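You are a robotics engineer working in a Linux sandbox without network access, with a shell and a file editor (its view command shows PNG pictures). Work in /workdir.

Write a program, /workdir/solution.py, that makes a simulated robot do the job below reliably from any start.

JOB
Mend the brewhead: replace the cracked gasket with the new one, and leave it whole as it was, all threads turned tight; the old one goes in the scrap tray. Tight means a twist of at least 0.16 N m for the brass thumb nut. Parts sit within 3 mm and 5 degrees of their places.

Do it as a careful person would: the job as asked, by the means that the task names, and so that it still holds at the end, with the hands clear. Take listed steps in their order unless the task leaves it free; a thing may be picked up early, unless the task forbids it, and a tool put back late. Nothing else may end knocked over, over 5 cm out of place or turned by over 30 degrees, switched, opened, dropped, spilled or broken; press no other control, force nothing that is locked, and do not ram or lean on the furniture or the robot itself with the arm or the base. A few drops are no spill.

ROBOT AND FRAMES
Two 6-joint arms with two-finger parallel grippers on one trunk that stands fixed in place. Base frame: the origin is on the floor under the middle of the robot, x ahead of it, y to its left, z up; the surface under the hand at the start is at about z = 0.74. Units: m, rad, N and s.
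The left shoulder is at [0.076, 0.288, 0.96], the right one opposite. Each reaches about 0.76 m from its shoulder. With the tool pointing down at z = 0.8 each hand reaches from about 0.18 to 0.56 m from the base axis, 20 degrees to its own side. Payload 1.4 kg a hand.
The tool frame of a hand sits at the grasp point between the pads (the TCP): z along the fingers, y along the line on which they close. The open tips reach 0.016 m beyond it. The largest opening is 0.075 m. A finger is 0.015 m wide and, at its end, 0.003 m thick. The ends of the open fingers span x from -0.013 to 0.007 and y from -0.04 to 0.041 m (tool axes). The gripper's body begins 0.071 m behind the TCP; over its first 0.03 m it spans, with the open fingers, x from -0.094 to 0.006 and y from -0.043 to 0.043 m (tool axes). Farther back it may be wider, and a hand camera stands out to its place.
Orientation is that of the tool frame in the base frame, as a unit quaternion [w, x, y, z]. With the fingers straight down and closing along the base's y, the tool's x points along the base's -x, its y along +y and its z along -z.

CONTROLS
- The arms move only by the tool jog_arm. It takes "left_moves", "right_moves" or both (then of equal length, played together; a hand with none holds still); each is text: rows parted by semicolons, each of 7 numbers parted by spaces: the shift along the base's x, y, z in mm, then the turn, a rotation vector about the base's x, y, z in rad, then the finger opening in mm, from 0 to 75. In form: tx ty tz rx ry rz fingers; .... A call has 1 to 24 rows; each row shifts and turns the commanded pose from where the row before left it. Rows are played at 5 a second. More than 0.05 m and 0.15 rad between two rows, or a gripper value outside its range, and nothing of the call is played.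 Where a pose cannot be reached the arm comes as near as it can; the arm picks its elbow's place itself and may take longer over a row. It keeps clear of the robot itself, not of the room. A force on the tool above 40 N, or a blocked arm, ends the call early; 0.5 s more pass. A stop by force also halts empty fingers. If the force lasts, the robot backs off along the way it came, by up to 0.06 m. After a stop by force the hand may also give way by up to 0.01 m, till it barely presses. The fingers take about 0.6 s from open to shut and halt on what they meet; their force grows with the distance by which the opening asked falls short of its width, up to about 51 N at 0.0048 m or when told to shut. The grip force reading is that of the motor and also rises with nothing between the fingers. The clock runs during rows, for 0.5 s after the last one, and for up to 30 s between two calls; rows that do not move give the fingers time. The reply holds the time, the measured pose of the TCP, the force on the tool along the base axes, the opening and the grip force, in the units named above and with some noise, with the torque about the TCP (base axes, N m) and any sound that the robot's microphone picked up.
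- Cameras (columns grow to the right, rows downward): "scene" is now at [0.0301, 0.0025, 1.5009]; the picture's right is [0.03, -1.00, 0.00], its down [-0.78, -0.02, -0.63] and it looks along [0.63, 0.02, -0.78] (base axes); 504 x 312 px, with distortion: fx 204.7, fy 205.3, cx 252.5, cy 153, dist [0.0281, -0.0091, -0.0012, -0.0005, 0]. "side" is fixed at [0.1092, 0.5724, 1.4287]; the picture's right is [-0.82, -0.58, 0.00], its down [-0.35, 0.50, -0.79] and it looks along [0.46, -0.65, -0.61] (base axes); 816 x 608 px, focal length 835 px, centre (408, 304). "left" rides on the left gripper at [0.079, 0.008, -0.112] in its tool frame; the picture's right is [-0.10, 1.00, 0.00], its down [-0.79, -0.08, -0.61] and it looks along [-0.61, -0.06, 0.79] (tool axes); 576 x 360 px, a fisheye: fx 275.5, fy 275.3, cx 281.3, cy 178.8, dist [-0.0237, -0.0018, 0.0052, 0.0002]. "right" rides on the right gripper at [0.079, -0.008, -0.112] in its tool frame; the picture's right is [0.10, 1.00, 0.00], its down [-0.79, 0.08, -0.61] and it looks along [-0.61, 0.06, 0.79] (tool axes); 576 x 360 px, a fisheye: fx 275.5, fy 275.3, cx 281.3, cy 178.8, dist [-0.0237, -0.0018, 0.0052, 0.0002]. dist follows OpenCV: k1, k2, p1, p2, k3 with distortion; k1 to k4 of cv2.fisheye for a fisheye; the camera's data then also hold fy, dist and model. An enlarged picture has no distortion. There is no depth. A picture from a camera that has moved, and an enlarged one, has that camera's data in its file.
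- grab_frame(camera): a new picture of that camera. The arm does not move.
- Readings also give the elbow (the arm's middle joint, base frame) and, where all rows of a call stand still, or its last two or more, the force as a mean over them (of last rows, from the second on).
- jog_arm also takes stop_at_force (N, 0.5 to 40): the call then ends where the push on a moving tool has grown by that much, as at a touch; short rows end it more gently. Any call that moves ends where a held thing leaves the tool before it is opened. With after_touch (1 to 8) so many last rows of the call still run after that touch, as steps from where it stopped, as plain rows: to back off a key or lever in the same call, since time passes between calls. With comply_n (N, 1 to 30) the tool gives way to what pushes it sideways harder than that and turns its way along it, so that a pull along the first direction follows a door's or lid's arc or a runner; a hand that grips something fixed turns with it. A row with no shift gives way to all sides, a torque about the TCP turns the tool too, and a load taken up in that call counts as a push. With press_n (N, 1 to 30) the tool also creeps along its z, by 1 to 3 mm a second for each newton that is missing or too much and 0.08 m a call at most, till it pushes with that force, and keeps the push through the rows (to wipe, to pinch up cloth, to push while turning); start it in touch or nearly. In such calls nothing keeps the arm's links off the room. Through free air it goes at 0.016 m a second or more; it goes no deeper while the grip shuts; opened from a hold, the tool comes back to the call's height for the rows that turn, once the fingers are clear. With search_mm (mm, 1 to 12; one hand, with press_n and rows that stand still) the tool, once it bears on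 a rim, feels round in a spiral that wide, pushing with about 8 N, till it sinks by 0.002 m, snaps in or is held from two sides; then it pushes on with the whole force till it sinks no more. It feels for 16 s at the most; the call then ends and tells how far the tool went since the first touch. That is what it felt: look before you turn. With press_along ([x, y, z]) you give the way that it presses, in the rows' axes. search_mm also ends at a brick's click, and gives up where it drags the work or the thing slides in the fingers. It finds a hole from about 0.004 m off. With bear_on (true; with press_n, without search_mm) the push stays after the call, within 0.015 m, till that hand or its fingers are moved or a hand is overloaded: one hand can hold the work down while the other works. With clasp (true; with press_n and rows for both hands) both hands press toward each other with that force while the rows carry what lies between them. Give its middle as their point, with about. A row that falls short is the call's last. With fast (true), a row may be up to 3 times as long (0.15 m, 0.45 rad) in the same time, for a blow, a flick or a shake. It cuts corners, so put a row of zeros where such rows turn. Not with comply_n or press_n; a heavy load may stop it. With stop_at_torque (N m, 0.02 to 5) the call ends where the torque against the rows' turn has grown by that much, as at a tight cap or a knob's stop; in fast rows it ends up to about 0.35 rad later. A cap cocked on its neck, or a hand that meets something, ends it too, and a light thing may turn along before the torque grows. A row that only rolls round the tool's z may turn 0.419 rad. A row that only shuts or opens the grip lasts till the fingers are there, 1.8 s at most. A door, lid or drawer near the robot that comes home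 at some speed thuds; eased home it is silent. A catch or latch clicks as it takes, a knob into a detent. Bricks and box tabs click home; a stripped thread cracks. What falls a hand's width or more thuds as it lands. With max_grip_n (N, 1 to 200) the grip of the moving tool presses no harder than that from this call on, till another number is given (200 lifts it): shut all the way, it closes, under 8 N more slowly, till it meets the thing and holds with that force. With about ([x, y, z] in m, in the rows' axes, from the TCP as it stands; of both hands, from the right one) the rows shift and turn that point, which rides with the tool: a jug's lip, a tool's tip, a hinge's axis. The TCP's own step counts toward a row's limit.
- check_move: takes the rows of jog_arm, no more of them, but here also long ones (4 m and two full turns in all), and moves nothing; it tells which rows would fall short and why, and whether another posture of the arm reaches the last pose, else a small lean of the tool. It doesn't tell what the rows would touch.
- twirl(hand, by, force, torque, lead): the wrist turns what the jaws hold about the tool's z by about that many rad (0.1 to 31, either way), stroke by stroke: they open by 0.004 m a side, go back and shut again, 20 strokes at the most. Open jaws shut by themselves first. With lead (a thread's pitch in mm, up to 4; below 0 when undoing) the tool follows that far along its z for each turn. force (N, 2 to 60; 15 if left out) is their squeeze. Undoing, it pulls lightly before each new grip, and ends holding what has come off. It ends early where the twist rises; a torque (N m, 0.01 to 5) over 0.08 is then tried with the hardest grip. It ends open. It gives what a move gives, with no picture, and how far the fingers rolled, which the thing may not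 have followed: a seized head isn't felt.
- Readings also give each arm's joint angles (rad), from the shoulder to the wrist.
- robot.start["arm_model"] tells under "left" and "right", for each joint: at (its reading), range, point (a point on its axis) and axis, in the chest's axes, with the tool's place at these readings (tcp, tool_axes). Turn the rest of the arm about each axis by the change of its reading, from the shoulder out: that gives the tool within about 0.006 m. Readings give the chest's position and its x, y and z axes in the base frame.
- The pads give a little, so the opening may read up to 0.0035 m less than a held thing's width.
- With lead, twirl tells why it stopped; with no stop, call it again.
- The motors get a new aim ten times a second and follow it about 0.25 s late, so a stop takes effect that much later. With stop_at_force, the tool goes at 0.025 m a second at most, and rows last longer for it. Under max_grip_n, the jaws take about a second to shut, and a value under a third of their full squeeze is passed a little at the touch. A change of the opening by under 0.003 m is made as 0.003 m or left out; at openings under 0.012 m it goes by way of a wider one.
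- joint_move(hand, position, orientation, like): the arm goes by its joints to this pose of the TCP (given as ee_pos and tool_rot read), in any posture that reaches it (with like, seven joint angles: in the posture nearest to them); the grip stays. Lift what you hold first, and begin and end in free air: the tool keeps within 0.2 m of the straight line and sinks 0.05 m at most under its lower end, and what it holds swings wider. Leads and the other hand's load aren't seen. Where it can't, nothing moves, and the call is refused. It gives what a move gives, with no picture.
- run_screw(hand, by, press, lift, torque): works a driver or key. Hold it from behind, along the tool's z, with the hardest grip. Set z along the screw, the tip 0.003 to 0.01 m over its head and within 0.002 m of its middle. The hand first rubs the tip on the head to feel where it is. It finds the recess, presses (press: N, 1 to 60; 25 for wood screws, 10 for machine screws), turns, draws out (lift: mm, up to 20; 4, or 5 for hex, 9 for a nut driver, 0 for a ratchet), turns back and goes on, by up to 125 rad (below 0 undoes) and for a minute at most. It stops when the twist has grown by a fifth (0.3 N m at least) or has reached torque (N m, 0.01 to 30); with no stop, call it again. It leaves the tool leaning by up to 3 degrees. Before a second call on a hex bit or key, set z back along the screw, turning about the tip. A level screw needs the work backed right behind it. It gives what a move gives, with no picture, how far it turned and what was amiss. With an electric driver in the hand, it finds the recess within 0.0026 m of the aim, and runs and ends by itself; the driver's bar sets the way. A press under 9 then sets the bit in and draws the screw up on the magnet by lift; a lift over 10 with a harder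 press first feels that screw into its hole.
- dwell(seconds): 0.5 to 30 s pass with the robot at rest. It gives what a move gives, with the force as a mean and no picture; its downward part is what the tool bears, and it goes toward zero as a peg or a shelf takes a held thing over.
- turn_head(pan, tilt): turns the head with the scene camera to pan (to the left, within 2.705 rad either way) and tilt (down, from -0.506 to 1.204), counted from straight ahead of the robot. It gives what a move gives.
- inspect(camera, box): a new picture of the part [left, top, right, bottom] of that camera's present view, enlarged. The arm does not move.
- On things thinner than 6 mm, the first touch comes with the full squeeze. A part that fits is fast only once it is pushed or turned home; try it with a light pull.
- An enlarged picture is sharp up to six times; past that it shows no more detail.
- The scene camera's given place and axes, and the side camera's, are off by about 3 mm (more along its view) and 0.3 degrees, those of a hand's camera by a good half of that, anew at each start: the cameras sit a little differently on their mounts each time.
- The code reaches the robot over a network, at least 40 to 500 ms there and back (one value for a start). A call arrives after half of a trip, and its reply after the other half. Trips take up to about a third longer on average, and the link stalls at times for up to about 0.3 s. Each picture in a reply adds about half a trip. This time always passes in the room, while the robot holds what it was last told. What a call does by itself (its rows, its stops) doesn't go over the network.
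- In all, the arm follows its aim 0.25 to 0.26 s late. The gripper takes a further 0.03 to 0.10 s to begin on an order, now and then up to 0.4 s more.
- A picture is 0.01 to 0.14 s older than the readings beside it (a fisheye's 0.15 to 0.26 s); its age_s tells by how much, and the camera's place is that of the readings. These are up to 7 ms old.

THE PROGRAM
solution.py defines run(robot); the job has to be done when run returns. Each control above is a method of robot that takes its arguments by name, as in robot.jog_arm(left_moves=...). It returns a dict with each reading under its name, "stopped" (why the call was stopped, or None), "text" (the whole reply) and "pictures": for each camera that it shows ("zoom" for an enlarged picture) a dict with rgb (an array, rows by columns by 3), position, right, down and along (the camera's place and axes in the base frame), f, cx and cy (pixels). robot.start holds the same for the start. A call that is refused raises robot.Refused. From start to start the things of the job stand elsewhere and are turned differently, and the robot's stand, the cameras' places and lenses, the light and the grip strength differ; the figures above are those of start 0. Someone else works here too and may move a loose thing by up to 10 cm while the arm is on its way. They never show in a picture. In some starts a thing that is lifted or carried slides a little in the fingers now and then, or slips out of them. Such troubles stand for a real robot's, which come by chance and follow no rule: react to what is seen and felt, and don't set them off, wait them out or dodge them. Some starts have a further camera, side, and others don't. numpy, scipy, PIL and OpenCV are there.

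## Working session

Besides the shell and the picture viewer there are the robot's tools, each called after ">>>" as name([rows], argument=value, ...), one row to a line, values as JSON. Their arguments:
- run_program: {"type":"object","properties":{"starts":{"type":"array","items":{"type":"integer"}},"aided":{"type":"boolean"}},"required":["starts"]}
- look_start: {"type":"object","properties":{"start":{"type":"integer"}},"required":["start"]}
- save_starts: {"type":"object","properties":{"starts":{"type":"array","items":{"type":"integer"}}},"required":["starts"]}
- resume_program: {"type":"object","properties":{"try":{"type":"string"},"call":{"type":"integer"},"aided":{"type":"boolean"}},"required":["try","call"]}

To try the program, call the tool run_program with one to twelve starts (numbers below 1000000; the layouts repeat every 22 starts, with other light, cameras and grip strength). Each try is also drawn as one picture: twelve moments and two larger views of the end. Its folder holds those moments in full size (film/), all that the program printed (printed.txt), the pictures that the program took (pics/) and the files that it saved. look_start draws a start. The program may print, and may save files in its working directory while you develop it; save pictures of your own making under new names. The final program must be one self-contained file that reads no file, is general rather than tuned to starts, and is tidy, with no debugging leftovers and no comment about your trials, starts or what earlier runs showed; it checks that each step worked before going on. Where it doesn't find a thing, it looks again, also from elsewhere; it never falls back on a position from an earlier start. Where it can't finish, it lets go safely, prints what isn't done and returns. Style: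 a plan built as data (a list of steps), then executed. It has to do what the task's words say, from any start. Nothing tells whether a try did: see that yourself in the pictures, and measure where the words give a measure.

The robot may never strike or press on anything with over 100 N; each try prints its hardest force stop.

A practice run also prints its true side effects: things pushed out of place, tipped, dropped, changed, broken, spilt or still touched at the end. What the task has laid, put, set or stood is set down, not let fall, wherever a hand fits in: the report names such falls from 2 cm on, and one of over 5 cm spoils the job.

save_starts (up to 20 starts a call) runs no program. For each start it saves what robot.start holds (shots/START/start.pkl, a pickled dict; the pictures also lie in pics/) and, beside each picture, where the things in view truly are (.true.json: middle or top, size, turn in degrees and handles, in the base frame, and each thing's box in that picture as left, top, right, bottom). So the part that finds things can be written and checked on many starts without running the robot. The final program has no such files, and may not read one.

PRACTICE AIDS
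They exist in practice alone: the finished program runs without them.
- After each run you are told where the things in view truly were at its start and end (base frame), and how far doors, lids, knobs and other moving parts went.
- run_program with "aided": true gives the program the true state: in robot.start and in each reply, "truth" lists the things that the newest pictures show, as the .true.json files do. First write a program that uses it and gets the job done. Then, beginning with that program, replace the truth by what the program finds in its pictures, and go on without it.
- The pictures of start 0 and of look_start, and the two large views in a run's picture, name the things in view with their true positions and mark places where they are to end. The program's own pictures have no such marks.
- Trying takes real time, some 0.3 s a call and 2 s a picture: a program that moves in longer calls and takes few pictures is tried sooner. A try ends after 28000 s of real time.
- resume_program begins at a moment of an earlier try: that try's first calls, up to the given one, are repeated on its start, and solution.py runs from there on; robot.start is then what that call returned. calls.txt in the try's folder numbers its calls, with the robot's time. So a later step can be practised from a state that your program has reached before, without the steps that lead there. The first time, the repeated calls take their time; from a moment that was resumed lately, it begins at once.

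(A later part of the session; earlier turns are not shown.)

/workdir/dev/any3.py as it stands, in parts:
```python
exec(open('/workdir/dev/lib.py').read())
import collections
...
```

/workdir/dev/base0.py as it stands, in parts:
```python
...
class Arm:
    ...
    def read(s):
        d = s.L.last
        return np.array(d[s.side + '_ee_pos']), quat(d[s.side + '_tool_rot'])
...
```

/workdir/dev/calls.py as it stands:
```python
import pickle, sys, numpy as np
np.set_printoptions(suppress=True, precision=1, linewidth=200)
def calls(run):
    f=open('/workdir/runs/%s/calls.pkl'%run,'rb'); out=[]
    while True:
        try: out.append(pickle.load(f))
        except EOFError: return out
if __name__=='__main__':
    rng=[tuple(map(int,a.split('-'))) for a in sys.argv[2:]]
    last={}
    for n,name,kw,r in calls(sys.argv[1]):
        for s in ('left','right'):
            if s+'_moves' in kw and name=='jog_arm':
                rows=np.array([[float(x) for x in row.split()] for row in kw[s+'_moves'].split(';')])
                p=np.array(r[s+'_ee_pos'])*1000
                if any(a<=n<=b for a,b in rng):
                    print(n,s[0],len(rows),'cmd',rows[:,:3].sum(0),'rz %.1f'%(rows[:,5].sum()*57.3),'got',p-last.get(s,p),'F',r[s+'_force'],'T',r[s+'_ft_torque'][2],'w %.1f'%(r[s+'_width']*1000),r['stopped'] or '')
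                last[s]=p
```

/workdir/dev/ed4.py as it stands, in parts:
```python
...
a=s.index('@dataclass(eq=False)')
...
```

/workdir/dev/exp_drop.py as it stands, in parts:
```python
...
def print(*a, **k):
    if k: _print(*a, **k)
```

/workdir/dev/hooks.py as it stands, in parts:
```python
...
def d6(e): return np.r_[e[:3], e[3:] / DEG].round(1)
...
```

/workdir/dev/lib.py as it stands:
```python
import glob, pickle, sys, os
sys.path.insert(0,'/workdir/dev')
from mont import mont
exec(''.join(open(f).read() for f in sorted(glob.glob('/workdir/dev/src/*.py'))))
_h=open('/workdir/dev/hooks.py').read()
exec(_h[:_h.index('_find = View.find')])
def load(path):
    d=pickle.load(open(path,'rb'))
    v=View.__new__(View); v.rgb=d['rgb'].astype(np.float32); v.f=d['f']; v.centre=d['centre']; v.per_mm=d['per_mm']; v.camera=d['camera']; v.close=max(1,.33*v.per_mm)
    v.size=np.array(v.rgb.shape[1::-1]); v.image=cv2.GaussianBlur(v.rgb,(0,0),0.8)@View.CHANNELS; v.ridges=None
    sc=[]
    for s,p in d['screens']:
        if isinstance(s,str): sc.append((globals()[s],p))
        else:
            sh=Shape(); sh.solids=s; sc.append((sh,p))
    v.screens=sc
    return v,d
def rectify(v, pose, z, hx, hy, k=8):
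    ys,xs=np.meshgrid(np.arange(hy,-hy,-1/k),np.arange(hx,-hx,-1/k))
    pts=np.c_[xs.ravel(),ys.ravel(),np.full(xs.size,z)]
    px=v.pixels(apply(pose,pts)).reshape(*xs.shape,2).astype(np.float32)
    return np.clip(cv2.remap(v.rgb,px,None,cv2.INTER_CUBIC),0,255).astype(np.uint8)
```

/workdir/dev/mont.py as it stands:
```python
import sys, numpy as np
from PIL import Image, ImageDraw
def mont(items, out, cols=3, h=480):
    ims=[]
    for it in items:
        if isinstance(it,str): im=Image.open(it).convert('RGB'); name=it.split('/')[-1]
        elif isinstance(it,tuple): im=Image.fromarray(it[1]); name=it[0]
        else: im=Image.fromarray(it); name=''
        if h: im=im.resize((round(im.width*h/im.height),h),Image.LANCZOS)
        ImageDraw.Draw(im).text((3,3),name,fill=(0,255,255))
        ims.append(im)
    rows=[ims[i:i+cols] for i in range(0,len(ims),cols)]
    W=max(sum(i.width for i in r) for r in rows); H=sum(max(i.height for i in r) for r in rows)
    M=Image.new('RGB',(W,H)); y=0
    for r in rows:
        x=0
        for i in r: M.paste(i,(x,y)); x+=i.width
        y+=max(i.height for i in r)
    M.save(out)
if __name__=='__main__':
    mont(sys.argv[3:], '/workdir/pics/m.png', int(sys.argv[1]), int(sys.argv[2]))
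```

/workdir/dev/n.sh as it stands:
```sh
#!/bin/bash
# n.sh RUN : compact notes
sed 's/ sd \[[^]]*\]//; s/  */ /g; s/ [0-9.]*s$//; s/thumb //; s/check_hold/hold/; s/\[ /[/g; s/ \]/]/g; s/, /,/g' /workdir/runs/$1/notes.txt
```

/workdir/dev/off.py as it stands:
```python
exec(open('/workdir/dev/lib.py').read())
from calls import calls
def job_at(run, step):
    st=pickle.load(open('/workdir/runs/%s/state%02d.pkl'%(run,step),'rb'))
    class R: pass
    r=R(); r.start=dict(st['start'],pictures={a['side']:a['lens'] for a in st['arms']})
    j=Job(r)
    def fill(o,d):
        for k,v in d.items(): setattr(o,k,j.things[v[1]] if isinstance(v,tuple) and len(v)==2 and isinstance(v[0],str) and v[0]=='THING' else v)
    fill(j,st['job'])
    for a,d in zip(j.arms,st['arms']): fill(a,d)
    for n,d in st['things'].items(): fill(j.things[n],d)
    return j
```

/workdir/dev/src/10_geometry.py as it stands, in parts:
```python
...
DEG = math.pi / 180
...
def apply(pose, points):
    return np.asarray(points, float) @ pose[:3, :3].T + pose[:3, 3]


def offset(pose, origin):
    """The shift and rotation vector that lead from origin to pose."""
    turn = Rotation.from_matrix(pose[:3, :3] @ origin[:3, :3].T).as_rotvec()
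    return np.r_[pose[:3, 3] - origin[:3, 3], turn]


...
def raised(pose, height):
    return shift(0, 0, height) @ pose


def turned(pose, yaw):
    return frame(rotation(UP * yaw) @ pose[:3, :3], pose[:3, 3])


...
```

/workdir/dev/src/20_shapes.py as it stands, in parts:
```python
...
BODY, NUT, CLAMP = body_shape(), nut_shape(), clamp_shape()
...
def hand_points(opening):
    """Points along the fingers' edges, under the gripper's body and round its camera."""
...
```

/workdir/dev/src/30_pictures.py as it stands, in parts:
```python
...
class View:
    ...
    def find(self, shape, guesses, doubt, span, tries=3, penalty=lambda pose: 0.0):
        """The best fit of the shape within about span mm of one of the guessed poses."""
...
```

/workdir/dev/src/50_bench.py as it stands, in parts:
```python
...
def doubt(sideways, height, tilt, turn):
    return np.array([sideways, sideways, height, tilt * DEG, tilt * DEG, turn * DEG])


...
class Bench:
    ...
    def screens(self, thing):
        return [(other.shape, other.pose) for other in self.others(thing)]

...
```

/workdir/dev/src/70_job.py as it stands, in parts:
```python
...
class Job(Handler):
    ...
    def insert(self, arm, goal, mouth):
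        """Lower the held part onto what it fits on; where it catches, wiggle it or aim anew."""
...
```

>>> run_program(starts=[66,67,68,69,70,71,72,73,74,75,76,77], aided=true)

```text
start 66: the program ran to its end; ended at 1282 s after 759 calls; force stops 0; side effects: none; picture: runs/016_start66/film.png
truly, at the start (base frame, m): new gasket middle [0.496, -0.061, 0.746], turned -95.0 degrees; shower screen middle [0.55, 0.13, 0.807], turned -90.0 degrees; black clamp plate middle [0.55, 0.13, 0.81], turned -90.0 degrees; brass thumb nut middle [0.55, 0.176, 0.824], turned -90.0 degrees; brass thumb nut middle [0.55, 0.084, 0.824], turned -90.0 degrees; cracked gasket middle [0.55, 0.13, 0.796], turned -90.0 degrees; scrap tray top [0.55, -0.19, 0.744], turned -90.0 degrees; scrap tray middle [0.55, -0.19, 0.752], turned -90.0 degrees
truly, at the end (base frame, m): new gasket middle [0.55, 0.13, 0.796], turned -95.0 degrees; shower screen middle [0.55, 0.13, 0.807], turned -90.0 degrees; black clamp plate middle [0.549, 0.131, 0.81], turned -90.0 degrees; brass thumb nut middle [0.55, 0.176, 0.824], turned 82.0 degrees; brass thumb nut middle [0.55, 0.084, 0.824], turned 55.0 degrees; cracked gasket middle [0.552, -0.193, 0.75], turned -95.0 degrees; scrap tray top [0.551, -0.19, 0.744], turned -90.0 degrees; scrap tray middle [0.551, -0.19, 0.752], turned -90.0 degrees
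The brewhead is mended, and the cracked gasket lies in the scrap tray.

start 67: the program ran to its end; ended at 1880 s after 886 calls; force stops 0; side effects: none; picture: runs/016_start67/film.png
truly, at the start (base frame, m): new gasket middle [0.498, -0.03, 0.746], turned -80.0 degrees; shower screen middle [0.55, 0.13, 0.807], turned -90.0 degrees; black clamp plate middle [0.55, 0.13, 0.81], turned -90.0 degrees; brass thumb nut middle [0.55, 0.176, 0.824], turned -90.0 degrees; brass thumb nut middle [0.55, 0.084, 0.824], turned -90.0 degrees; cracked gasket middle [0.55, 0.13, 0.796], turned -90.0 degrees; scrap tray top [0.55, -0.19, 0.744], turned -90.0 degrees; scrap tray middle [0.55, -0.19, 0.752], turned -90.0 degrees
truly, at the end (base frame, m): new gasket middle [0.551, 0.13, 0.796], turned -78.0 degrees; shower screen middle [0.551, 0.13, 0.807], turned -90.0 degrees; black clamp plate middle [0.55, 0.13, 0.81], turned -89.0 degrees; brass thumb nut middle [0.55, 0.176, 0.824], turned 81.0 degrees; brass thumb nut middle [0.55, 0.084, 0.824], turned 56.0 degrees; cracked gasket middle [0.553, -0.193, 0.75], turned -93.0 degrees; scrap tray top [0.55, -0.19, 0.744], turned -90.0 degrees; scrap tray middle [0.55, -0.19, 0.752], turned -90.0 degrees
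Trying to screw on the second thumb nut: the second thumb nut was not where it was expected.
Trying to screw on the second thumb nut: the second thumb nut is not on its stud.
Trying to screw on the second thumb nut: the second thumb nut has not come up with the hand.
The brewhead is mended, and the cracked gasket lies in the scrap tray.

start 68: the program ran to its end; ended at 581 s after 265 calls; force stops 0; side effects: head clamp is still touched; picture: runs/016_start68/film.png
truly, at the start (base frame, m): new gasket middle [0.477, -0.054, 0.746], turned -84.0 degrees; shower screen middle [0.55, 0.13, 0.807], turned -90.0 degrees; black clamp plate middle [0.55, 0.13, 0.81], turned -90.0 degrees; brass thumb nut middle [0.55, 0.176, 0.824], turned -90.0 degrees; brass thumb nut middle [0.55, 0.084, 0.824], turned -90.0 degrees; cracked gasket middle [0.55, 0.13, 0.796], turned -90.0 degrees; scrap tray top [0.55, -0.19, 0.744], turned -90.0 degrees; scrap tray middle [0.55, -0.19, 0.752], turned -90.0 degrees
truly, at the end (base frame, m): new gasket middle [0.477, -0.054, 0.746], turned -84.0 degrees; shower screen middle [0.55, 0.13, 0.807], turned -90.0 degrees; black clamp plate middle [0.309, 0.379, 0.924], turned -33.0 degrees; brass thumb nut middle [0.403, 0.199, 0.748], turned 2.0 degrees; brass thumb nut middle [0.393, 0.13, 0.748], turned -5.0 degrees; cracked gasket middle [0.55, 0.13, 0.796], turned -90.0 degrees; scrap tray top [0.55, -0.19, 0.744], turned -90.0 degrees; scrap tray middle [0.55, -0.19, 0.752], turned -90.0 degrees
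Stopped: there is no room for the clamp plate. Not done: take off the clamp plate; take off the shower screen; put the cracked gasket in the scrap tray; fit the new gasket; put the shower screen back; put the clamp plate back; screw on the first thumb nut; screw on the second thumb nut; tighten the first thumb nut; tighten the second thumb nut; take the hands clear.

start 69: the program ran to its end; ended at 1477 s after 780 calls; force stops 0; side effects: none; picture: runs/016_start69/film.png
truly, at the start (base frame, m): new gasket middle [0.457, -0.047, 0.746], turned -113.0 degrees; shower screen middle [0.55, 0.13, 0.807], turned -90.0 degrees; black clamp plate middle [0.55, 0.13, 0.81], turned -90.0 degrees; brass thumb nut middle [0.55, 0.176, 0.824], turned -90.0 degrees; brass thumb nut middle [0.55, 0.084, 0.824], turned -90.0 degrees; cracked gasket middle [0.55, 0.13, 0.796], turned -90.0 degrees; scrap tray top [0.55, -0.19, 0.744], turned -90.0 degrees; scrap tray middle [0.55, -0.19, 0.752], turned -90.0 degrees
truly, at the end (base frame, m): new gasket middle [0.551, 0.13, 0.796], turned -111.0 degrees; shower screen middle [0.551, 0.13, 0.807], turned -89.0 degrees; black clamp plate middle [0.551, 0.131, 0.81], turned -90.0 degrees; brass thumb nut middle [0.55, 0.176, 0.824], turned 65.0 degrees; brass thumb nut middle [0.55, 0.084, 0.824], turned 39.0 degrees; cracked gasket middle [0.551, -0.194, 0.75], turned -94.0 degrees; scrap tray top [0.55, -0.19, 0.744], turned -90.0 degrees; scrap tray middle [0.55, -0.19, 0.752], turned -90.0 degrees
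The brewhead is mended, and the cracked gasket lies in the scrap tray.

start 70: the program ran to its end; ended at 1637 s after 802 calls; force stops 0; side effects: none; picture: runs/016_start70/film.png
truly, at the start (base frame, m): new gasket middle [0.479, -0.057, 0.746], turned -81.0 degrees; shower screen middle [0.55, 0.13, 0.807], turned -90.0 degrees; black clamp plate middle [0.55, 0.13, 0.81], turned -90.0 degrees; brass thumb nut middle [0.55, 0.176, 0.824], turned -90.0 degrees; brass thumb nut middle [0.55, 0.084, 0.824], turned -90.0 degrees; cracked gasket middle [0.55, 0.13, 0.796], turned -90.0 degrees; scrap tray top [0.55, -0.19, 0.744], turned -90.0 degrees; scrap tray middle [0.55, -0.19, 0.752], turned -90.0 degrees
truly, at the end (base frame, m): new gasket middle [0.55, 0.13, 0.796], turned -82.0 degrees; shower screen middle [0.551, 0.13, 0.807], turned -90.0 degrees; black clamp plate middle [0.55, 0.13, 0.81], turned -90.0 degrees; brass thumb nut middle [0.55, 0.176, 0.824], turned 64.0 degrees; brass thumb nut middle [0.55, 0.084, 0.824], turned 102.0 degrees; cracked gasket middle [0.551, -0.193, 0.75], turned -89.0 degrees; scrap tray top [0.55, -0.19, 0.744], turned -90.0 degrees; scrap tray middle [0.55, -0.19, 0.752], turned -90.0 degrees
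Trying to screw on the first thumb nut: stopped in row 7 (left hand): the held thing left the tool; the commanded pose is now the measured one.
The brewhead is mended, and the cracked gasket lies in the scrap tray.

start 71: the program ran to its end; ended at 1626 s after 855 calls; force stops 0; side effects: none; picture: runs/016_start71/film.png
truly, at the start (base frame, m): new gasket middle [0.484, -0.087, 0.746], turned -85.0 degrees; shower screen middle [0.55, 0.13, 0.807], turned -90.0 degrees; black clamp plate middle [0.55, 0.13, 0.81], turned -90.0 degrees; brass thumb nut middle [0.55, 0.176, 0.824], turned -90.0 degrees; brass thumb nut middle [0.55, 0.084, 0.824], turned -90.0 degrees; cracked gasket middle [0.55, 0.13, 0.796], turned -90.0 degrees; scrap tray top [0.55, -0.19, 0.744], turned -90.0 degrees; scrap tray middle [0.55, -0.19, 0.752], turned -90.0 degrees
truly, at the end (base frame, m): new gasket middle [0.551, 0.13, 0.796], turned -91.0 degrees; shower screen middle [0.551, 0.13, 0.807], turned -90.0 degrees; black clamp plate middle [0.551, 0.13, 0.81], turned -90.0 degrees; brass thumb nut middle [0.55, 0.176, 0.824], turned 68.0 degrees; brass thumb nut middle [0.55, 0.084, 0.824], turned -43.0 degrees; cracked gasket middle [0.558, -0.192, 0.75], turned -93.0 degrees; scrap tray top [0.55, -0.19, 0.744], turned -90.0 degrees; scrap tray middle [0.55, -0.19, 0.752], turned -90.0 degrees
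Trying to fit the new gasket: the new gasket was not where it was expected.
The brewhead is mended, and the cracked gasket lies in the scrap tray.

start 72: the program ran to its end; ended at 1378 s after 811 calls; force stops 0; side effects: none; picture: runs/016_start72/film.png
truly, at the start (base frame, m): new gasket middle [0.502, -0.051, 0.746], turned -111.0 degrees; shower screen middle [0.55, 0.13, 0.807], turned -90.0 degrees; black clamp plate middle [0.55, 0.13, 0.81], turned -90.0 degrees; brass thumb nut middle [0.55, 0.176, 0.824], turned -90.0 degrees; brass thumb nut middle [0.55, 0.084, 0.824], turned -90.0 degrees; cracked gasket middle [0.55, 0.13, 0.796], turned -90.0 degrees; scrap tray top [0.55, -0.19, 0.744], turned -90.0 degrees; scrap tray middle [0.55, -0.19, 0.752], turned -90.0 degrees
truly, at the end (base frame, m): new gasket middle [0.551, 0.131, 0.796], turned -110.0 degrees; shower screen middle [0.551, 0.131, 0.807], turned -88.0 degrees; black clamp plate middle [0.55, 0.131, 0.81], turned -90.0 degrees; brass thumb nut middle [0.55, 0.176, 0.824], turned 65.0 degrees; brass thumb nut middle [0.55, 0.084, 0.824], turned 54.0 degrees; cracked gasket middle [0.552, -0.193, 0.75], turned -90.0 degrees; scrap tray top [0.551, -0.19, 0.744], turned -90.0 degrees; scrap tray middle [0.551, -0.19, 0.752], turned -90.0 degrees
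Trying to screw on the second thumb nut: the second thumb nut is not on its stud.
Trying to screw on the second thumb nut: the second thumb nut has not come up with the hand.
The brewhead is mended, and the cracked gasket lies in the scrap tray.

start 73: the program ran to its end; ended at 1363 s after 779 calls; force stops 0; side effects: none; picture: runs/016_start73/film.png
truly, at the start (base frame, m): new gasket middle [0.453, -0.023, 0.746], turned -98.0 degrees; shower screen middle [0.55, 0.13, 0.807], turned -90.0 degrees; black clamp plate middle [0.55, 0.13, 0.81], turned -90.0 degrees; brass thumb nut middle [0.55, 0.176, 0.824], turned -90.0 degrees; brass thumb nut middle [0.55, 0.084, 0.824], turned -90.0 degrees; cracked gasket middle [0.55, 0.13, 0.796], turned -90.0 degrees; scrap tray top [0.55, -0.19, 0.744], turned -90.0 degrees; scrap tray middle [0.55, -0.19, 0.752], turned -90.0 degrees
truly, at the end (base frame, m): new gasket middle [0.551, 0.13, 0.796], turned -95.0 degrees; shower screen middle [0.551, 0.13, 0.807], turned -90.0 degrees; black clamp plate middle [0.551, 0.13, 0.81], turned -90.0 degrees; brass thumb nut middle [0.55, 0.176, 0.824], turned 64.0 degrees; brass thumb nut middle [0.55, 0.084, 0.824], turned 55.0 degrees; cracked gasket middle [0.553, -0.192, 0.75], turned -89.0 degrees; scrap tray top [0.55, -0.19, 0.744], turned -90.0 degrees; scrap tray middle [0.55, -0.19, 0.752], turned -90.0 degrees
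The brewhead is mended, and the cracked gasket lies in the scrap tray.

start 74: the program ran to its end; ended at 1446 s after 788 calls; force stops 0; side effects: none; picture: runs/016_start74/film.png
truly, at the start (base frame, m): new gasket middle [0.459, -0.066, 0.746], turned -76.0 degrees; shower screen middle [0.55, 0.13, 0.807], turned -90.0 degrees; black clamp plate middle [0.55, 0.13, 0.81], turned -90.0 degrees; brass thumb nut middle [0.55, 0.176, 0.824], turned -90.0 degrees; brass thumb nut middle [0.55, 0.084, 0.824], turned -90.0 degrees; cracked gasket middle [0.55, 0.13, 0.796], turned -90.0 degrees; scrap tray top [0.55, -0.19, 0.744], turned -90.0 degrees; scrap tray middle [0.55, -0.19, 0.752], turned -90.0 degrees
truly, at the end (base frame, m): new gasket middle [0.55, 0.131, 0.796], turned -69.0 degrees; shower screen middle [0.551, 0.13, 0.807], turned -90.0 degrees; black clamp plate middle [0.55, 0.129, 0.81], turned -90.0 degrees; brass thumb nut middle [0.55, 0.176, 0.824], turned 68.0 degrees; brass thumb nut middle [0.55, 0.084, 0.824], turned 55.0 degrees; cracked gasket middle [0.553, -0.192, 0.75], turned -93.0 degrees; scrap tray top [0.55, -0.19, 0.744], turned -90.0 degrees; scrap tray middle [0.55, -0.19, 0.752], turned -90.0 degrees
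Trying to gauge the arms on the brewhead: the left hand's camera does not find the brewhead.
The brewhead is mended, and the cracked gasket lies in the scrap tray.

start 75: the program ran to its end; ended at 1424 s after 831 calls; force stops 0; side effects: none; picture: runs/016_start75/film.png
truly, at the start (base frame, m): new gasket middle [0.484, -0.006, 0.746], turned -54.0 degrees; shower screen middle [0.55, 0.13, 0.807], turned -90.0 degrees; black clamp plate middle [0.55, 0.13, 0.81], turned -90.0 degrees; brass thumb nut middle [0.55, 0.176, 0.824], turned -90.0 degrees; brass thumb nut middle [0.55, 0.084, 0.824], turned -90.0 degrees; cracked gasket middle [0.55, 0.13, 0.796], turned -90.0 degrees; scrap tray top [0.55, -0.19, 0.744], turned -90.0 degrees; scrap tray middle [0.55, -0.19, 0.752], turned -90.0 degrees
truly, at the end (base frame, m): new gasket middle [0.55, 0.13, 0.796], turned -54.0 degrees; shower screen middle [0.551, 0.13, 0.807], turned -90.0 degrees; black clamp plate middle [0.55, 0.131, 0.81], turned -89.0 degrees; brass thumb nut middle [0.55, 0.176, 0.824], turned 66.0 degrees; brass thumb nut middle [0.55, 0.084, 0.824], turned -35.0 degrees; cracked gasket middle [0.558, -0.189, 0.75], turned -94.0 degrees; scrap tray top [0.552, -0.189, 0.744], turned -90.0 degrees; scrap tray middle [0.552, -0.189, 0.752], turned -90.0 degrees
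Trying to screw on the first thumb nut: the first thumb nut was not where it was expected.
Trying to screw on the first thumb nut: the first thumb nut is not on its stud.
Trying to screw on the first thumb nut: the first thumb nut has not come up with the hand.
The brewhead is mended, and the cracked gasket lies in the scrap tray.

start 76: the program ran to its end; ended at 1456 s after 906 calls; force stops 0; side effects: none; picture: runs/016_start76/film.png
truly, at the start (base frame, m): new gasket middle [0.501, -0.033, 0.746], turned -66.0 degrees; shower screen middle [0.55, 0.13, 0.807], turned -90.0 degrees; black clamp plate middle [0.55, 0.13, 0.81], turned -90.0 degrees; brass thumb nut middle [0.55, 0.176, 0.824], turned -90.0 degrees; brass thumb nut middle [0.55, 0.084, 0.824], turned -90.0 degrees; cracked gasket middle [0.55, 0.13, 0.796], turned -90.0 degrees; scrap tray top [0.55, -0.19, 0.744], turned -90.0 degrees; scrap tray middle [0.55, -0.19, 0.752], turned -90.0 degrees
truly, at the end (base frame, m): new gasket middle [0.551, 0.13, 0.796], turned -67.0 degrees; shower screen middle [0.551, 0.131, 0.807], turned -94.0 degrees; black clamp plate middle [0.551, 0.13, 0.81], turned -90.0 degrees; brass thumb nut middle [0.55, 0.176, 0.824], turned 53.0 degrees; brass thumb nut middle [0.55, 0.084, 0.824], turned 55.0 degrees; cracked gasket middle [0.551, -0.192, 0.75], turned -96.0 degrees; scrap tray top [0.55, -0.19, 0.744], turned -90.0 degrees; scrap tray middle [0.55, -0.19, 0.752], turned -90.0 degrees
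Trying to put the shower screen back: stopped in row 6 (left hand): the held thing left the tool; the commanded pose is now the measured one.
Trying to screw on the second thumb nut: the second thumb nut is not on its stud.
Trying to screw on the second thumb nut: the second thumb nut has not come up with the hand.
The brewhead is mended, and the cracked gasket lies in the scrap tray.

start 77: the program ran to its end; ended at 1614 s after 859 calls; force stops 0; side effects: none; picture: runs/016_start77/film.png
truly, at the start (base frame, m): new gasket middle [0.461, -0.012, 0.746], turned -54.0 degrees; shower screen middle [0.55, 0.13, 0.807], turned -90.0 degrees; black clamp plate middle [0.55, 0.13, 0.81], turned -90.0 degrees; brass thumb nut middle [0.55, 0.176, 0.824], turned -90.0 degrees; brass thumb nut middle [0.55, 0.084, 0.824], turned -90.0 degrees; cracked gasket middle [0.55, 0.13, 0.796], turned -90.0 degrees; scrap tray top [0.55, -0.19, 0.744], turned -90.0 degrees; scrap tray middle [0.55, -0.19, 0.752], turned -90.0 degrees
truly, at the end (base frame, m): new gasket middle [0.55, 0.129, 0.796], turned -54.0 degrees; shower screen middle [0.551, 0.13, 0.807], turned -89.0 degrees; black clamp plate middle [0.551, 0.13, 0.81], turned -90.0 degrees; brass thumb nut middle [0.55, 0.176, 0.824], turned 64.0 degrees; brass thumb nut middle [0.55, 0.084, 0.824], turned 40.0 degrees; cracked gasket middle [0.552, -0.193, 0.75], turned -93.0 degrees; scrap tray top [0.55, -0.19, 0.744], turned -90.0 degrees; scrap tray middle [0.55, -0.19, 0.752], turned -90.0 degrees
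Trying to fit the new gasket: stopped in row 8 (left hand): the held thing left the tool; the commanded pose is now the measured one.
The brewhead is mended, and the cracked gasket lies in the scrap tray.
```

```bash
cd /workdir/dev; ./n.sh 016_start68 | tail -12 | cut -c1-150; for r in 67 72 75 76; do echo == $r; ./n.sh 016_start$r | grep -B5 -m1 'is not on its stud' | cut -c1-140; done; ./n.sh 016_start74 | grep -B8 -A6 -m1 'does not find' | cut -c1-110
```

```text
[243 547s] ==== STEP 4 take off the clamp plate
[244 547s] best_hold left clamp plate 55 25 -60
[246 553s] find f0246_077_BODY score 0.83 moved [0.2 0.1 -0. -0.1 0. -0.1]
[247 553s] find f0247_078_CLAMP score 0.80 moved [-1. 0.4 0.1 0. -0.2 -0.1]
[247 553s] see True clamp plate [549. 130.4 810.6] y-0 t0.0 | [549,130,810] y-90.0 t0
[251 559s] trim [0.3 -0.1 1. 0. -0.2 -0.3]
[258 566s] sink True [-0.8 0.6 -1.5 -0.2 -0.8 -0.2] pressure 0.0 F -0.2 idle -0.2 trail [4.4 -5.3 0.4 -0.4 -0.5 -0.3]
[260 568s] find f0260_079_CLAMP score 0.77 moved [-0.2 -0.6 0.2 0.3 0.6 0.3]
[260 568s] hold w 54.5 clamp plate [548.8 129.8 810.8] y0 t0.6 | [549,131,811] y-90.0 t0
[262 571s] find f0262_080_CLAMP score 0.83 moved [0.3 -0.2 -0.1 -0.1 -0.4 -0.2]
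[262 571s] hold w 54.5 clamp plate [547.2 131.2 850.1] y0 t1.2 | [547,131,850] y-90.0 t1
[262 571s] FAILED Stuck('there is no room for the clamp plate')
== 67
[753 1582s] see True second nut [549.1 173.6 829.] y79 t0.0 | [550,176,829] y127.0 t0 [550,84,824] y74.0 t0
[753 1582s] sink True [-1. -0.5 -3. -0.3 0. 1.] pressure 2.3 F 0.6 idle 0.6 trail [-0.9 -1.1 1.3 -0.3 0.4 0.7]
[754 1589s] stroke miss [-1. -0.5 0.] lag [-0.4 0.7 3.6] -> [0.4 -0.8 1.9 -0.3 -0.6 1.3] dz -2.41 w 26.9 F 0.0 T 0.09
[756 1594s] find f0756_210_NUT score 0.93 moved [-0. -0.4 -0.5 -0.2 0.2 0.]
[756 1594s] see True second nut [549.1 173.1 828.5] y79 t0.0 | [550,176,829] y10.0 t0 [550,84,824] y74.0 t0
[756 1594s] MISHAP the second nut is not on its stud
== 72
[715 1261s] see True second nut [549.1 173.4 824.5] y60 t0.0 | [550,176,825] y-51.0 t0 [550,84,824] y68.0 t0
[715 1261s] sink True [1. 0.1 -2.2 -0.4 -0.9 0.6] pressure -1.43 F 0.2 idle 0.5 trail [3.9 2.4 6.1 -0.2 -0.6 0.6]
[716 1268s] stroke miss [1. 0.1 0.8] lag [5.7 1.9 4.7] -> [0.8 0.3 2.1 -0.1 0.3 0.9] dz -3.03 w 27.1 F -0.7 T 0.07
[718 1273s] find f0718_198_NUT score 0.91 moved [-1.3 0.4 -2.4 0. 0.3 0.]
[718 1273s] see True second nut [547.7 173.8 822.1] y60 t0.0 | [550,176,824] y-168.0 t0 [550,84,824] y68.0 t0
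[718 1273s] MISHAP the second nut is not on its stud
== 75
[640 1066s] see True first nut [548.7 81.4 824.6] y52 t0.0 | [402,197,748] y6.0 t0 [550,84,824] y84.0 t0
[640 1066s] sink True [0.6 0.9 -3.4 -0.1 0.8 0.1] pressure 1.88 F -0.2 idle 1.5 trail [-5.1 -0.8 -2.2 0.4 0.9 -0.]
[641 1072s] stroke miss [0.6 0.9 -0.4] lag [-0.3 2.5 -0.4] -> [-0.6 -2.1 -2.3 0.5 -0.7 0.4] dz -2.25 w 25.7 F -0.5 T 0.07
[643 1076s] find f0643_177_NUT score 0.91 moved [-0.5 -0.3 -0.6 -0.1 0.5 0.]
[643 1076s] see True first nut [548.1 81.2 824.] y52 t0.0 | [402,197,748] y6.0 t0 [550,84,824] y-6.0 t0
[643 1076s] MISHAP the first nut is not on its stud
== 76
[779 1254s] see True second nut [548.7 173.3 827.7] y60 t0.0 | [550,176,828] y130.0 t0 [550,84,824] y70.0 t0
[779 1254s] sink True [-1. -0.3 -1.7 -0.6 -0.2 0.5] pressure 7.21 F 1.2 idle -2.6 trail [-0.5 -0.2 0.7 -0.2 0.6 0.5]
[780 1261s] stroke miss [-1. -0.3 1.3] lag [1.1 0.6 7.9] -> [0.1 -0.6 4.9 -0.2 -0.2 0.8] dz -3.41 w 27.2 F -0.8 T 0.04
[782 1265s] find f0782_205_NUT score 0.89 moved [0. -0.2 -0.3 -0.2 0.3 -0.]
[782 1265s] see True second nut [548.7 173.2 827.5] y60 t0.0 | [550,176,828] y14.0 t0 [550,84,824] y70.0 t0
[782 1265s] MISHAP the second nut is not on its stud
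[21 15s] find_own_fingertips True [0.35 -0.13 -1.88]
[23 24s] find f0023_005_BODY score 0.82 moved [-1.1 18.2 10.3 2.5 -1.3 -0.3]
[25 28s] find f0025_006_BODY score 0.73 moved [1.1 -1.4 0.4 -0.1 -0.2 -0.1]
[27 32s] find f0027_007_BODY score 0.86 moved [1.6 -2.3 -0.4 0.1 -0. -0.2]
[29 38s] find_own_fingertips True [-3.6 -1.51 4.15]
[31 43s] find f0031_008_BODY score 0.37 moved [6.3 -13.4 19.9 0.1 2.1 -0.9]
[33 47s] find f0033_009_BODY score 0.40 moved [11.5 -4.4 17.1 3.5 -2. 0.8]
[35 51s] find f0035_010_BODY score 0.83 moved [9.4 -17.4 13.3 -1.7 -5.8 -1.5]
[35 51s] MISHAP the left hand's camera does not find the brewhead
[37 56s] find_own_fingertips True [0.47 -0.1 -2.04]
[39 62s] find f0039_011_BODY score 0.76 moved [0.4 0.3 0.3 -0. -0.1 0.2]
[41 66s] find f0041_012_BODY score 0.72 moved [0.2 -0.3 -0.1 0. -0.1 -0.1]
[43 70s] find f0043_013_BODY score 0.75 moved [-0.2 -1.5 0.6 0.1 0.1 -0.2]
[45 76s] find_own_fingertips True [-3.55 -1.54 4.24]
[47 81s] find f0047_014_BODY score 0.93 moved [0.8 -0.3 -0.4 0.1 -0.4 0.]
```

```bash
cd /workdir/dev; python3 calls.py 016_start68 257-262 | cut -c1-150; python3 - <<'E'
exec(open('/workdir/dev/off.py').read())
j=job_at('016_start68',4); a=j.arms[0]; p=j.things['clamp plate']; print(j.clutter.mean(), j.table)
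for n in ('0260','0262'):
    v,d=load(glob.glob('/workdir/runs/016_start68/f%s*CLAMP.pkl'%n)[0]); tool=v.screens[0][1]; g=inv(tool)@d['pose']
    print(apply(inv(g),hand_points(73))[:,2].min(), g[:3,3])
print(a.mount[:3,3]-a.told_mount[:3,3])
for r in sorted(glob.glob('/workdir/runs/016_start*')):
    o=[]
    for f in sorted(glob.glob(r+'/f*CLAMP.pkl')):
        v,d=load(f); z=apply(inv(d['pose'])@v.screens[0][1],hand_points(73))[:,2].min()
        if z<10: o.append(round(float(z),1))
    print(r[-2:],o)
E
```

```text
257 l 1 cmd [ 0.3  0.4 -5. ] rz 0.0 got [ 1.1  0.3 -3.9] F [0.8, 0.2, 0.6] T -0.01 w 72.9 
258 l 1 cmd [-0.3  0.2 -2.7] rz 0.0 got [-1.3  1.  -5. ] F [6.7, -1.5, -0.2] T 0.04 w 72.9 
259 l 2 cmd [0. 0. 0.] rz 0.0 got [-0.6  0.5 -2.8] F [-1.3, 0.4, 0.5] T -0.01 w 54.5 
261 l 8 cmd [ 0.   0.  46.4] rz 0.0 got [-1.7  1.6 39.9] F [-0.6, -0.6, -1.3] T 0.01 w 54.5 
0.045581896551724135 746.6581457492553
-4.423635607046549 [-0.6 -0.3 15.1]
-4.071583527502614 [-0.8 -0.2 15.4]
[-0.5 -0.8 -0.1]
66 [-0.6, -0.3, -0.5, -0.3, -0.1, -0.2, -0.1, 0.1, -0.3]
67 [0.9, 1.2, 1.0, 1.1, -0.3, -0.4, -0.3, -0.2, -0.3]
68 [-4.4, -4.1]
69 [-0.7, -0.2, -0.2, -0.1, 0.1, 0.1, 0.1, 0.1, -0.3]
70 [0.0, 0.8, 0.9, 1.0, 1.3, 1.3, 1.5, 1.4, 0.8]
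71 [-1.7, -1.1, -0.9, -0.7, 0.2, 0.3, 0.3, 0.4, -0.1]
72 [-2.0, -1.5, -1.6, -1.5, 0.3, 0.3, 0.3, 0.3, 0.1]
73 [-2.5, -2.2, -2.0, -2.0, 0.4, 0.4, 0.6, 0.7, 0.3]
74 [-1.1, -0.2, -0.1, -0.0, 1.2, 1.0, 1.2, 1.1, 0.5]
75 [-1.7, -1.2, -1.2, -1.4, 0.3, 0.1, 0.2, 0.3, -0.2]
76 [-2.4, -1.5, -1.7, -1.5, 0.8, 0.6, 0.8, 0.8, 0.3]
77 [-2.1, -1.6, -1.6, -1.8, 0.2, 0.1, 0.2, 0.2, -0.1]
```

```bash
cd /workdir/dev; python3 - <<'E'
exec(open('/workdir/dev/lib.py').read())
for n in ('0031','0033'):
    v,d=load(glob.glob('/workdir/runs/016_start74/f%s*BODY.pkl'%n)[0]); pose=d['guesses'][0]
    for span,tr,gs in ((40,20,[pose]),(70,10,[pose]),(70,10,[turned(pose,a*DEG) for a in (0,-4,4)])):
        m=v.find(BODY,gs,doubt(16,16,4,4),span,tr); print(n,span,tr,len(gs),round(m.score,2),d6(offset(m.pose,pose)))
o=[]
for r in sorted(glob.glob('/workdir/runs/01[3-6]_start*')):
    for f in sorted(glob.glob(r+'/f00[1-5]*BODY.pkl')):
        d=pickle.load(open(f,'rb'))
        if d['span']==40 and d['score']>.6: o.append(norm(offset(d['pose'],d['guesses'][0])[:3]))
print(np.percentile(o,[50,75,90,100]))
E
for r in 66 67 69 70 71 72 73 74 75 76 77; do echo -n "$r: "; ./n.sh 016_start$r | grep 'leave_nut' | sed 's/.*leave_nut T \([-0-9.]*\) idle \([-0-9.]*\).*turned \([-0-9]*\).*/\1|\2|\3/' | tr '\n' ' '; echo; done
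```

```text
0031 40 20 1 0.37 [  6.3 -13.4  19.9   0.1   2.1  -0.9]
0031 70 10 1 0.37 [  6.3 -13.4  19.9   0.1   2.1  -0.9]
0031 70 10 3 0.66 [ 13.1 -13.4  14.1  -1.4  -5.3  -1.6]
0033 40 20 1 0.4 [11.5 -4.4 17.1  3.5 -2.   0.8]
0033 70 10 1 0.4 [11.5 -4.4 17.1  3.5 -2.   0.8]
0033 70 10 3 0.45 [16.7 -9.6  5.4 -2.2 -3.1 -1.8]
[ 3.17 12.9  22.92 38.98]
66: -0.15|0.09|7 -0.22|0.09|17 0.6|0.09|14 0.49|0.09|28 
67: -0.15|0.09|9 -0.22|0.11|18 0.49|0.11|21 0.56|0.11|30 
69: -0.09|0.03|13 -0.19|0.07|99 0.67|0.07|15 0.42|0.07|13 
70: 0.23|0.07|115 -0.23|0.09|9 0.55|0.09|18 0.55|0.09|21 
71: -0.24|0.09|75 -0.17|0.1|5 0.64|0.1|13 0.62|0.1|14 
72: -0.15|0.08|6 -0.18|0.07|6 0.43|0.07|14 0.46|0.07|19 
73: -0.21|0.1|7 -0.23|0.08|99 0.66|0.08|15 0.63|0.08|14 
74: -0.11|0.08|7 -0.22|0.1|5 0.62|0.1|15 0.44|0.1|21 
75: -0.07|0.06|26 -0.15|0.07|5 0.5|0.07|15 0.61|0.07|14 
76: -0.17|0.08|6 -0.18|0.07|18 0.72|0.07|15 0.8|0.07|15 
77: -0.27|0.08|79 -0.15|0.09|7 0.8|0.09|11 0.69|0.09|14 
```

```bash
cd /workdir/dev; python3 - <<'E'
exec(open('/workdir/dev/lib.py').read())
o=[]; t=time.process_time()
for r in sorted(glob.glob('/workdir/runs/01[3-6]_start*')):
    for f in sorted(glob.glob(r+'/f00[1-5]*BODY.pkl')):
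        v,d=load(f); pose=d['guesses'][0]
        if d['span']==40:
            gs=[turned(raised(pose,z),a*DEG) for z in (0,-15,15) for a in (0,-5,5)]
            m=v.find(BODY,gs,doubt(16,16,4,4),50,15); m2=v.find(BODY,[m.pose],doubt(16,16,4,4),8)
            o.append((d['score'],m.score,m2.score))
print(len(o),(time.process_time()-t)/len(o)); print(np.sort(o,axis=0)[:8].T)
E
```

```text
120 0.6248266347333333
[[0.31 0.32 0.37 0.4  0.7  0.7  0.71 0.71]
 [0.54 0.7  0.71 0.71 0.72 0.72 0.73 0.73]
 [0.69 0.7  0.7  0.71 0.72 0.72 0.72 0.72]]
```

```bash
cd /workdir/dev; cat ../runs/016_start*/notes.txt | grep REPLY | sed 's/.*REPLY//; s/[0-9.-]\+/N/g' | cut -c1-150 | sort | uniq -c | sort -rn | head; ./n.sh 016_start77 | grep -n 'STEP 1[23]' ; python3 - <<'E'
import sys; sys.path.insert(0,'/workdir/dev')
from calls import calls
import pickle
for run in ('016_start77','016_start72'):
  for st in (12,13):
    a=pickle.load(open('/workdir/runs/%s/state%02d.pkl'%(run,st),'rb'))['call']; b=pickle.load(open('/workdir/runs/%s/state%02d.pkl'%(run,st+1),'rb'))['call']; o=[]
    for n,name,kw,r in calls(run):
        if a<n<=b:
            if name=='jog_arm' and r['left_width']<.03: o.append(r['left_ft_torque'][2])
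            if name=='inspect': o.append([t['yaw'] for t in r.get('truth',[]) if 'nut' in t['name']])
    print(*o)
E
```

```text
     21  jog_arm ['stopped in row N (left hand): the torque grew by the amount asked; the commanded pose is now the measured one'] 
      3  jog_arm ['stopped in row N (left hand): the held thing left the tool; the commanded pose is now the measured one'] 
659:[807 1552s] ==== STEP 12 tighten the first nut
671:[834 1581s] ==== STEP 13 tighten the second nut
[78.0, 50.0] [78.0, 50.0] [78.0, 50.0] 0.13 0.32 0.28 0.36 0.33 0.34 0.8 [78.0, 40.0] [78.0, 40.0]
[78.0, 40.0] [78.0, 40.0] [78.0, 40.0] 0.17 0.23 0.25 0.23 0.31 0.34 0.34 0.69 [64.0, 40.0] [64.0, 40.0]
[83.0, 68.0] [83.0, 68.0] [83.0, 68.0] 0.15 0.19 0.25 0.25 0.31 0.37 0.29 0.43 [83.0, 54.0] [83.0, 54.0]
[83.0, 54.0] [83.0, 54.0] [83.0, 54.0] 0.0 0.18 0.22 0.23 0.25 0.27 0.32 0.34 0.27 0.46 [65.0, 54.0] [65.0, 54.0]
```

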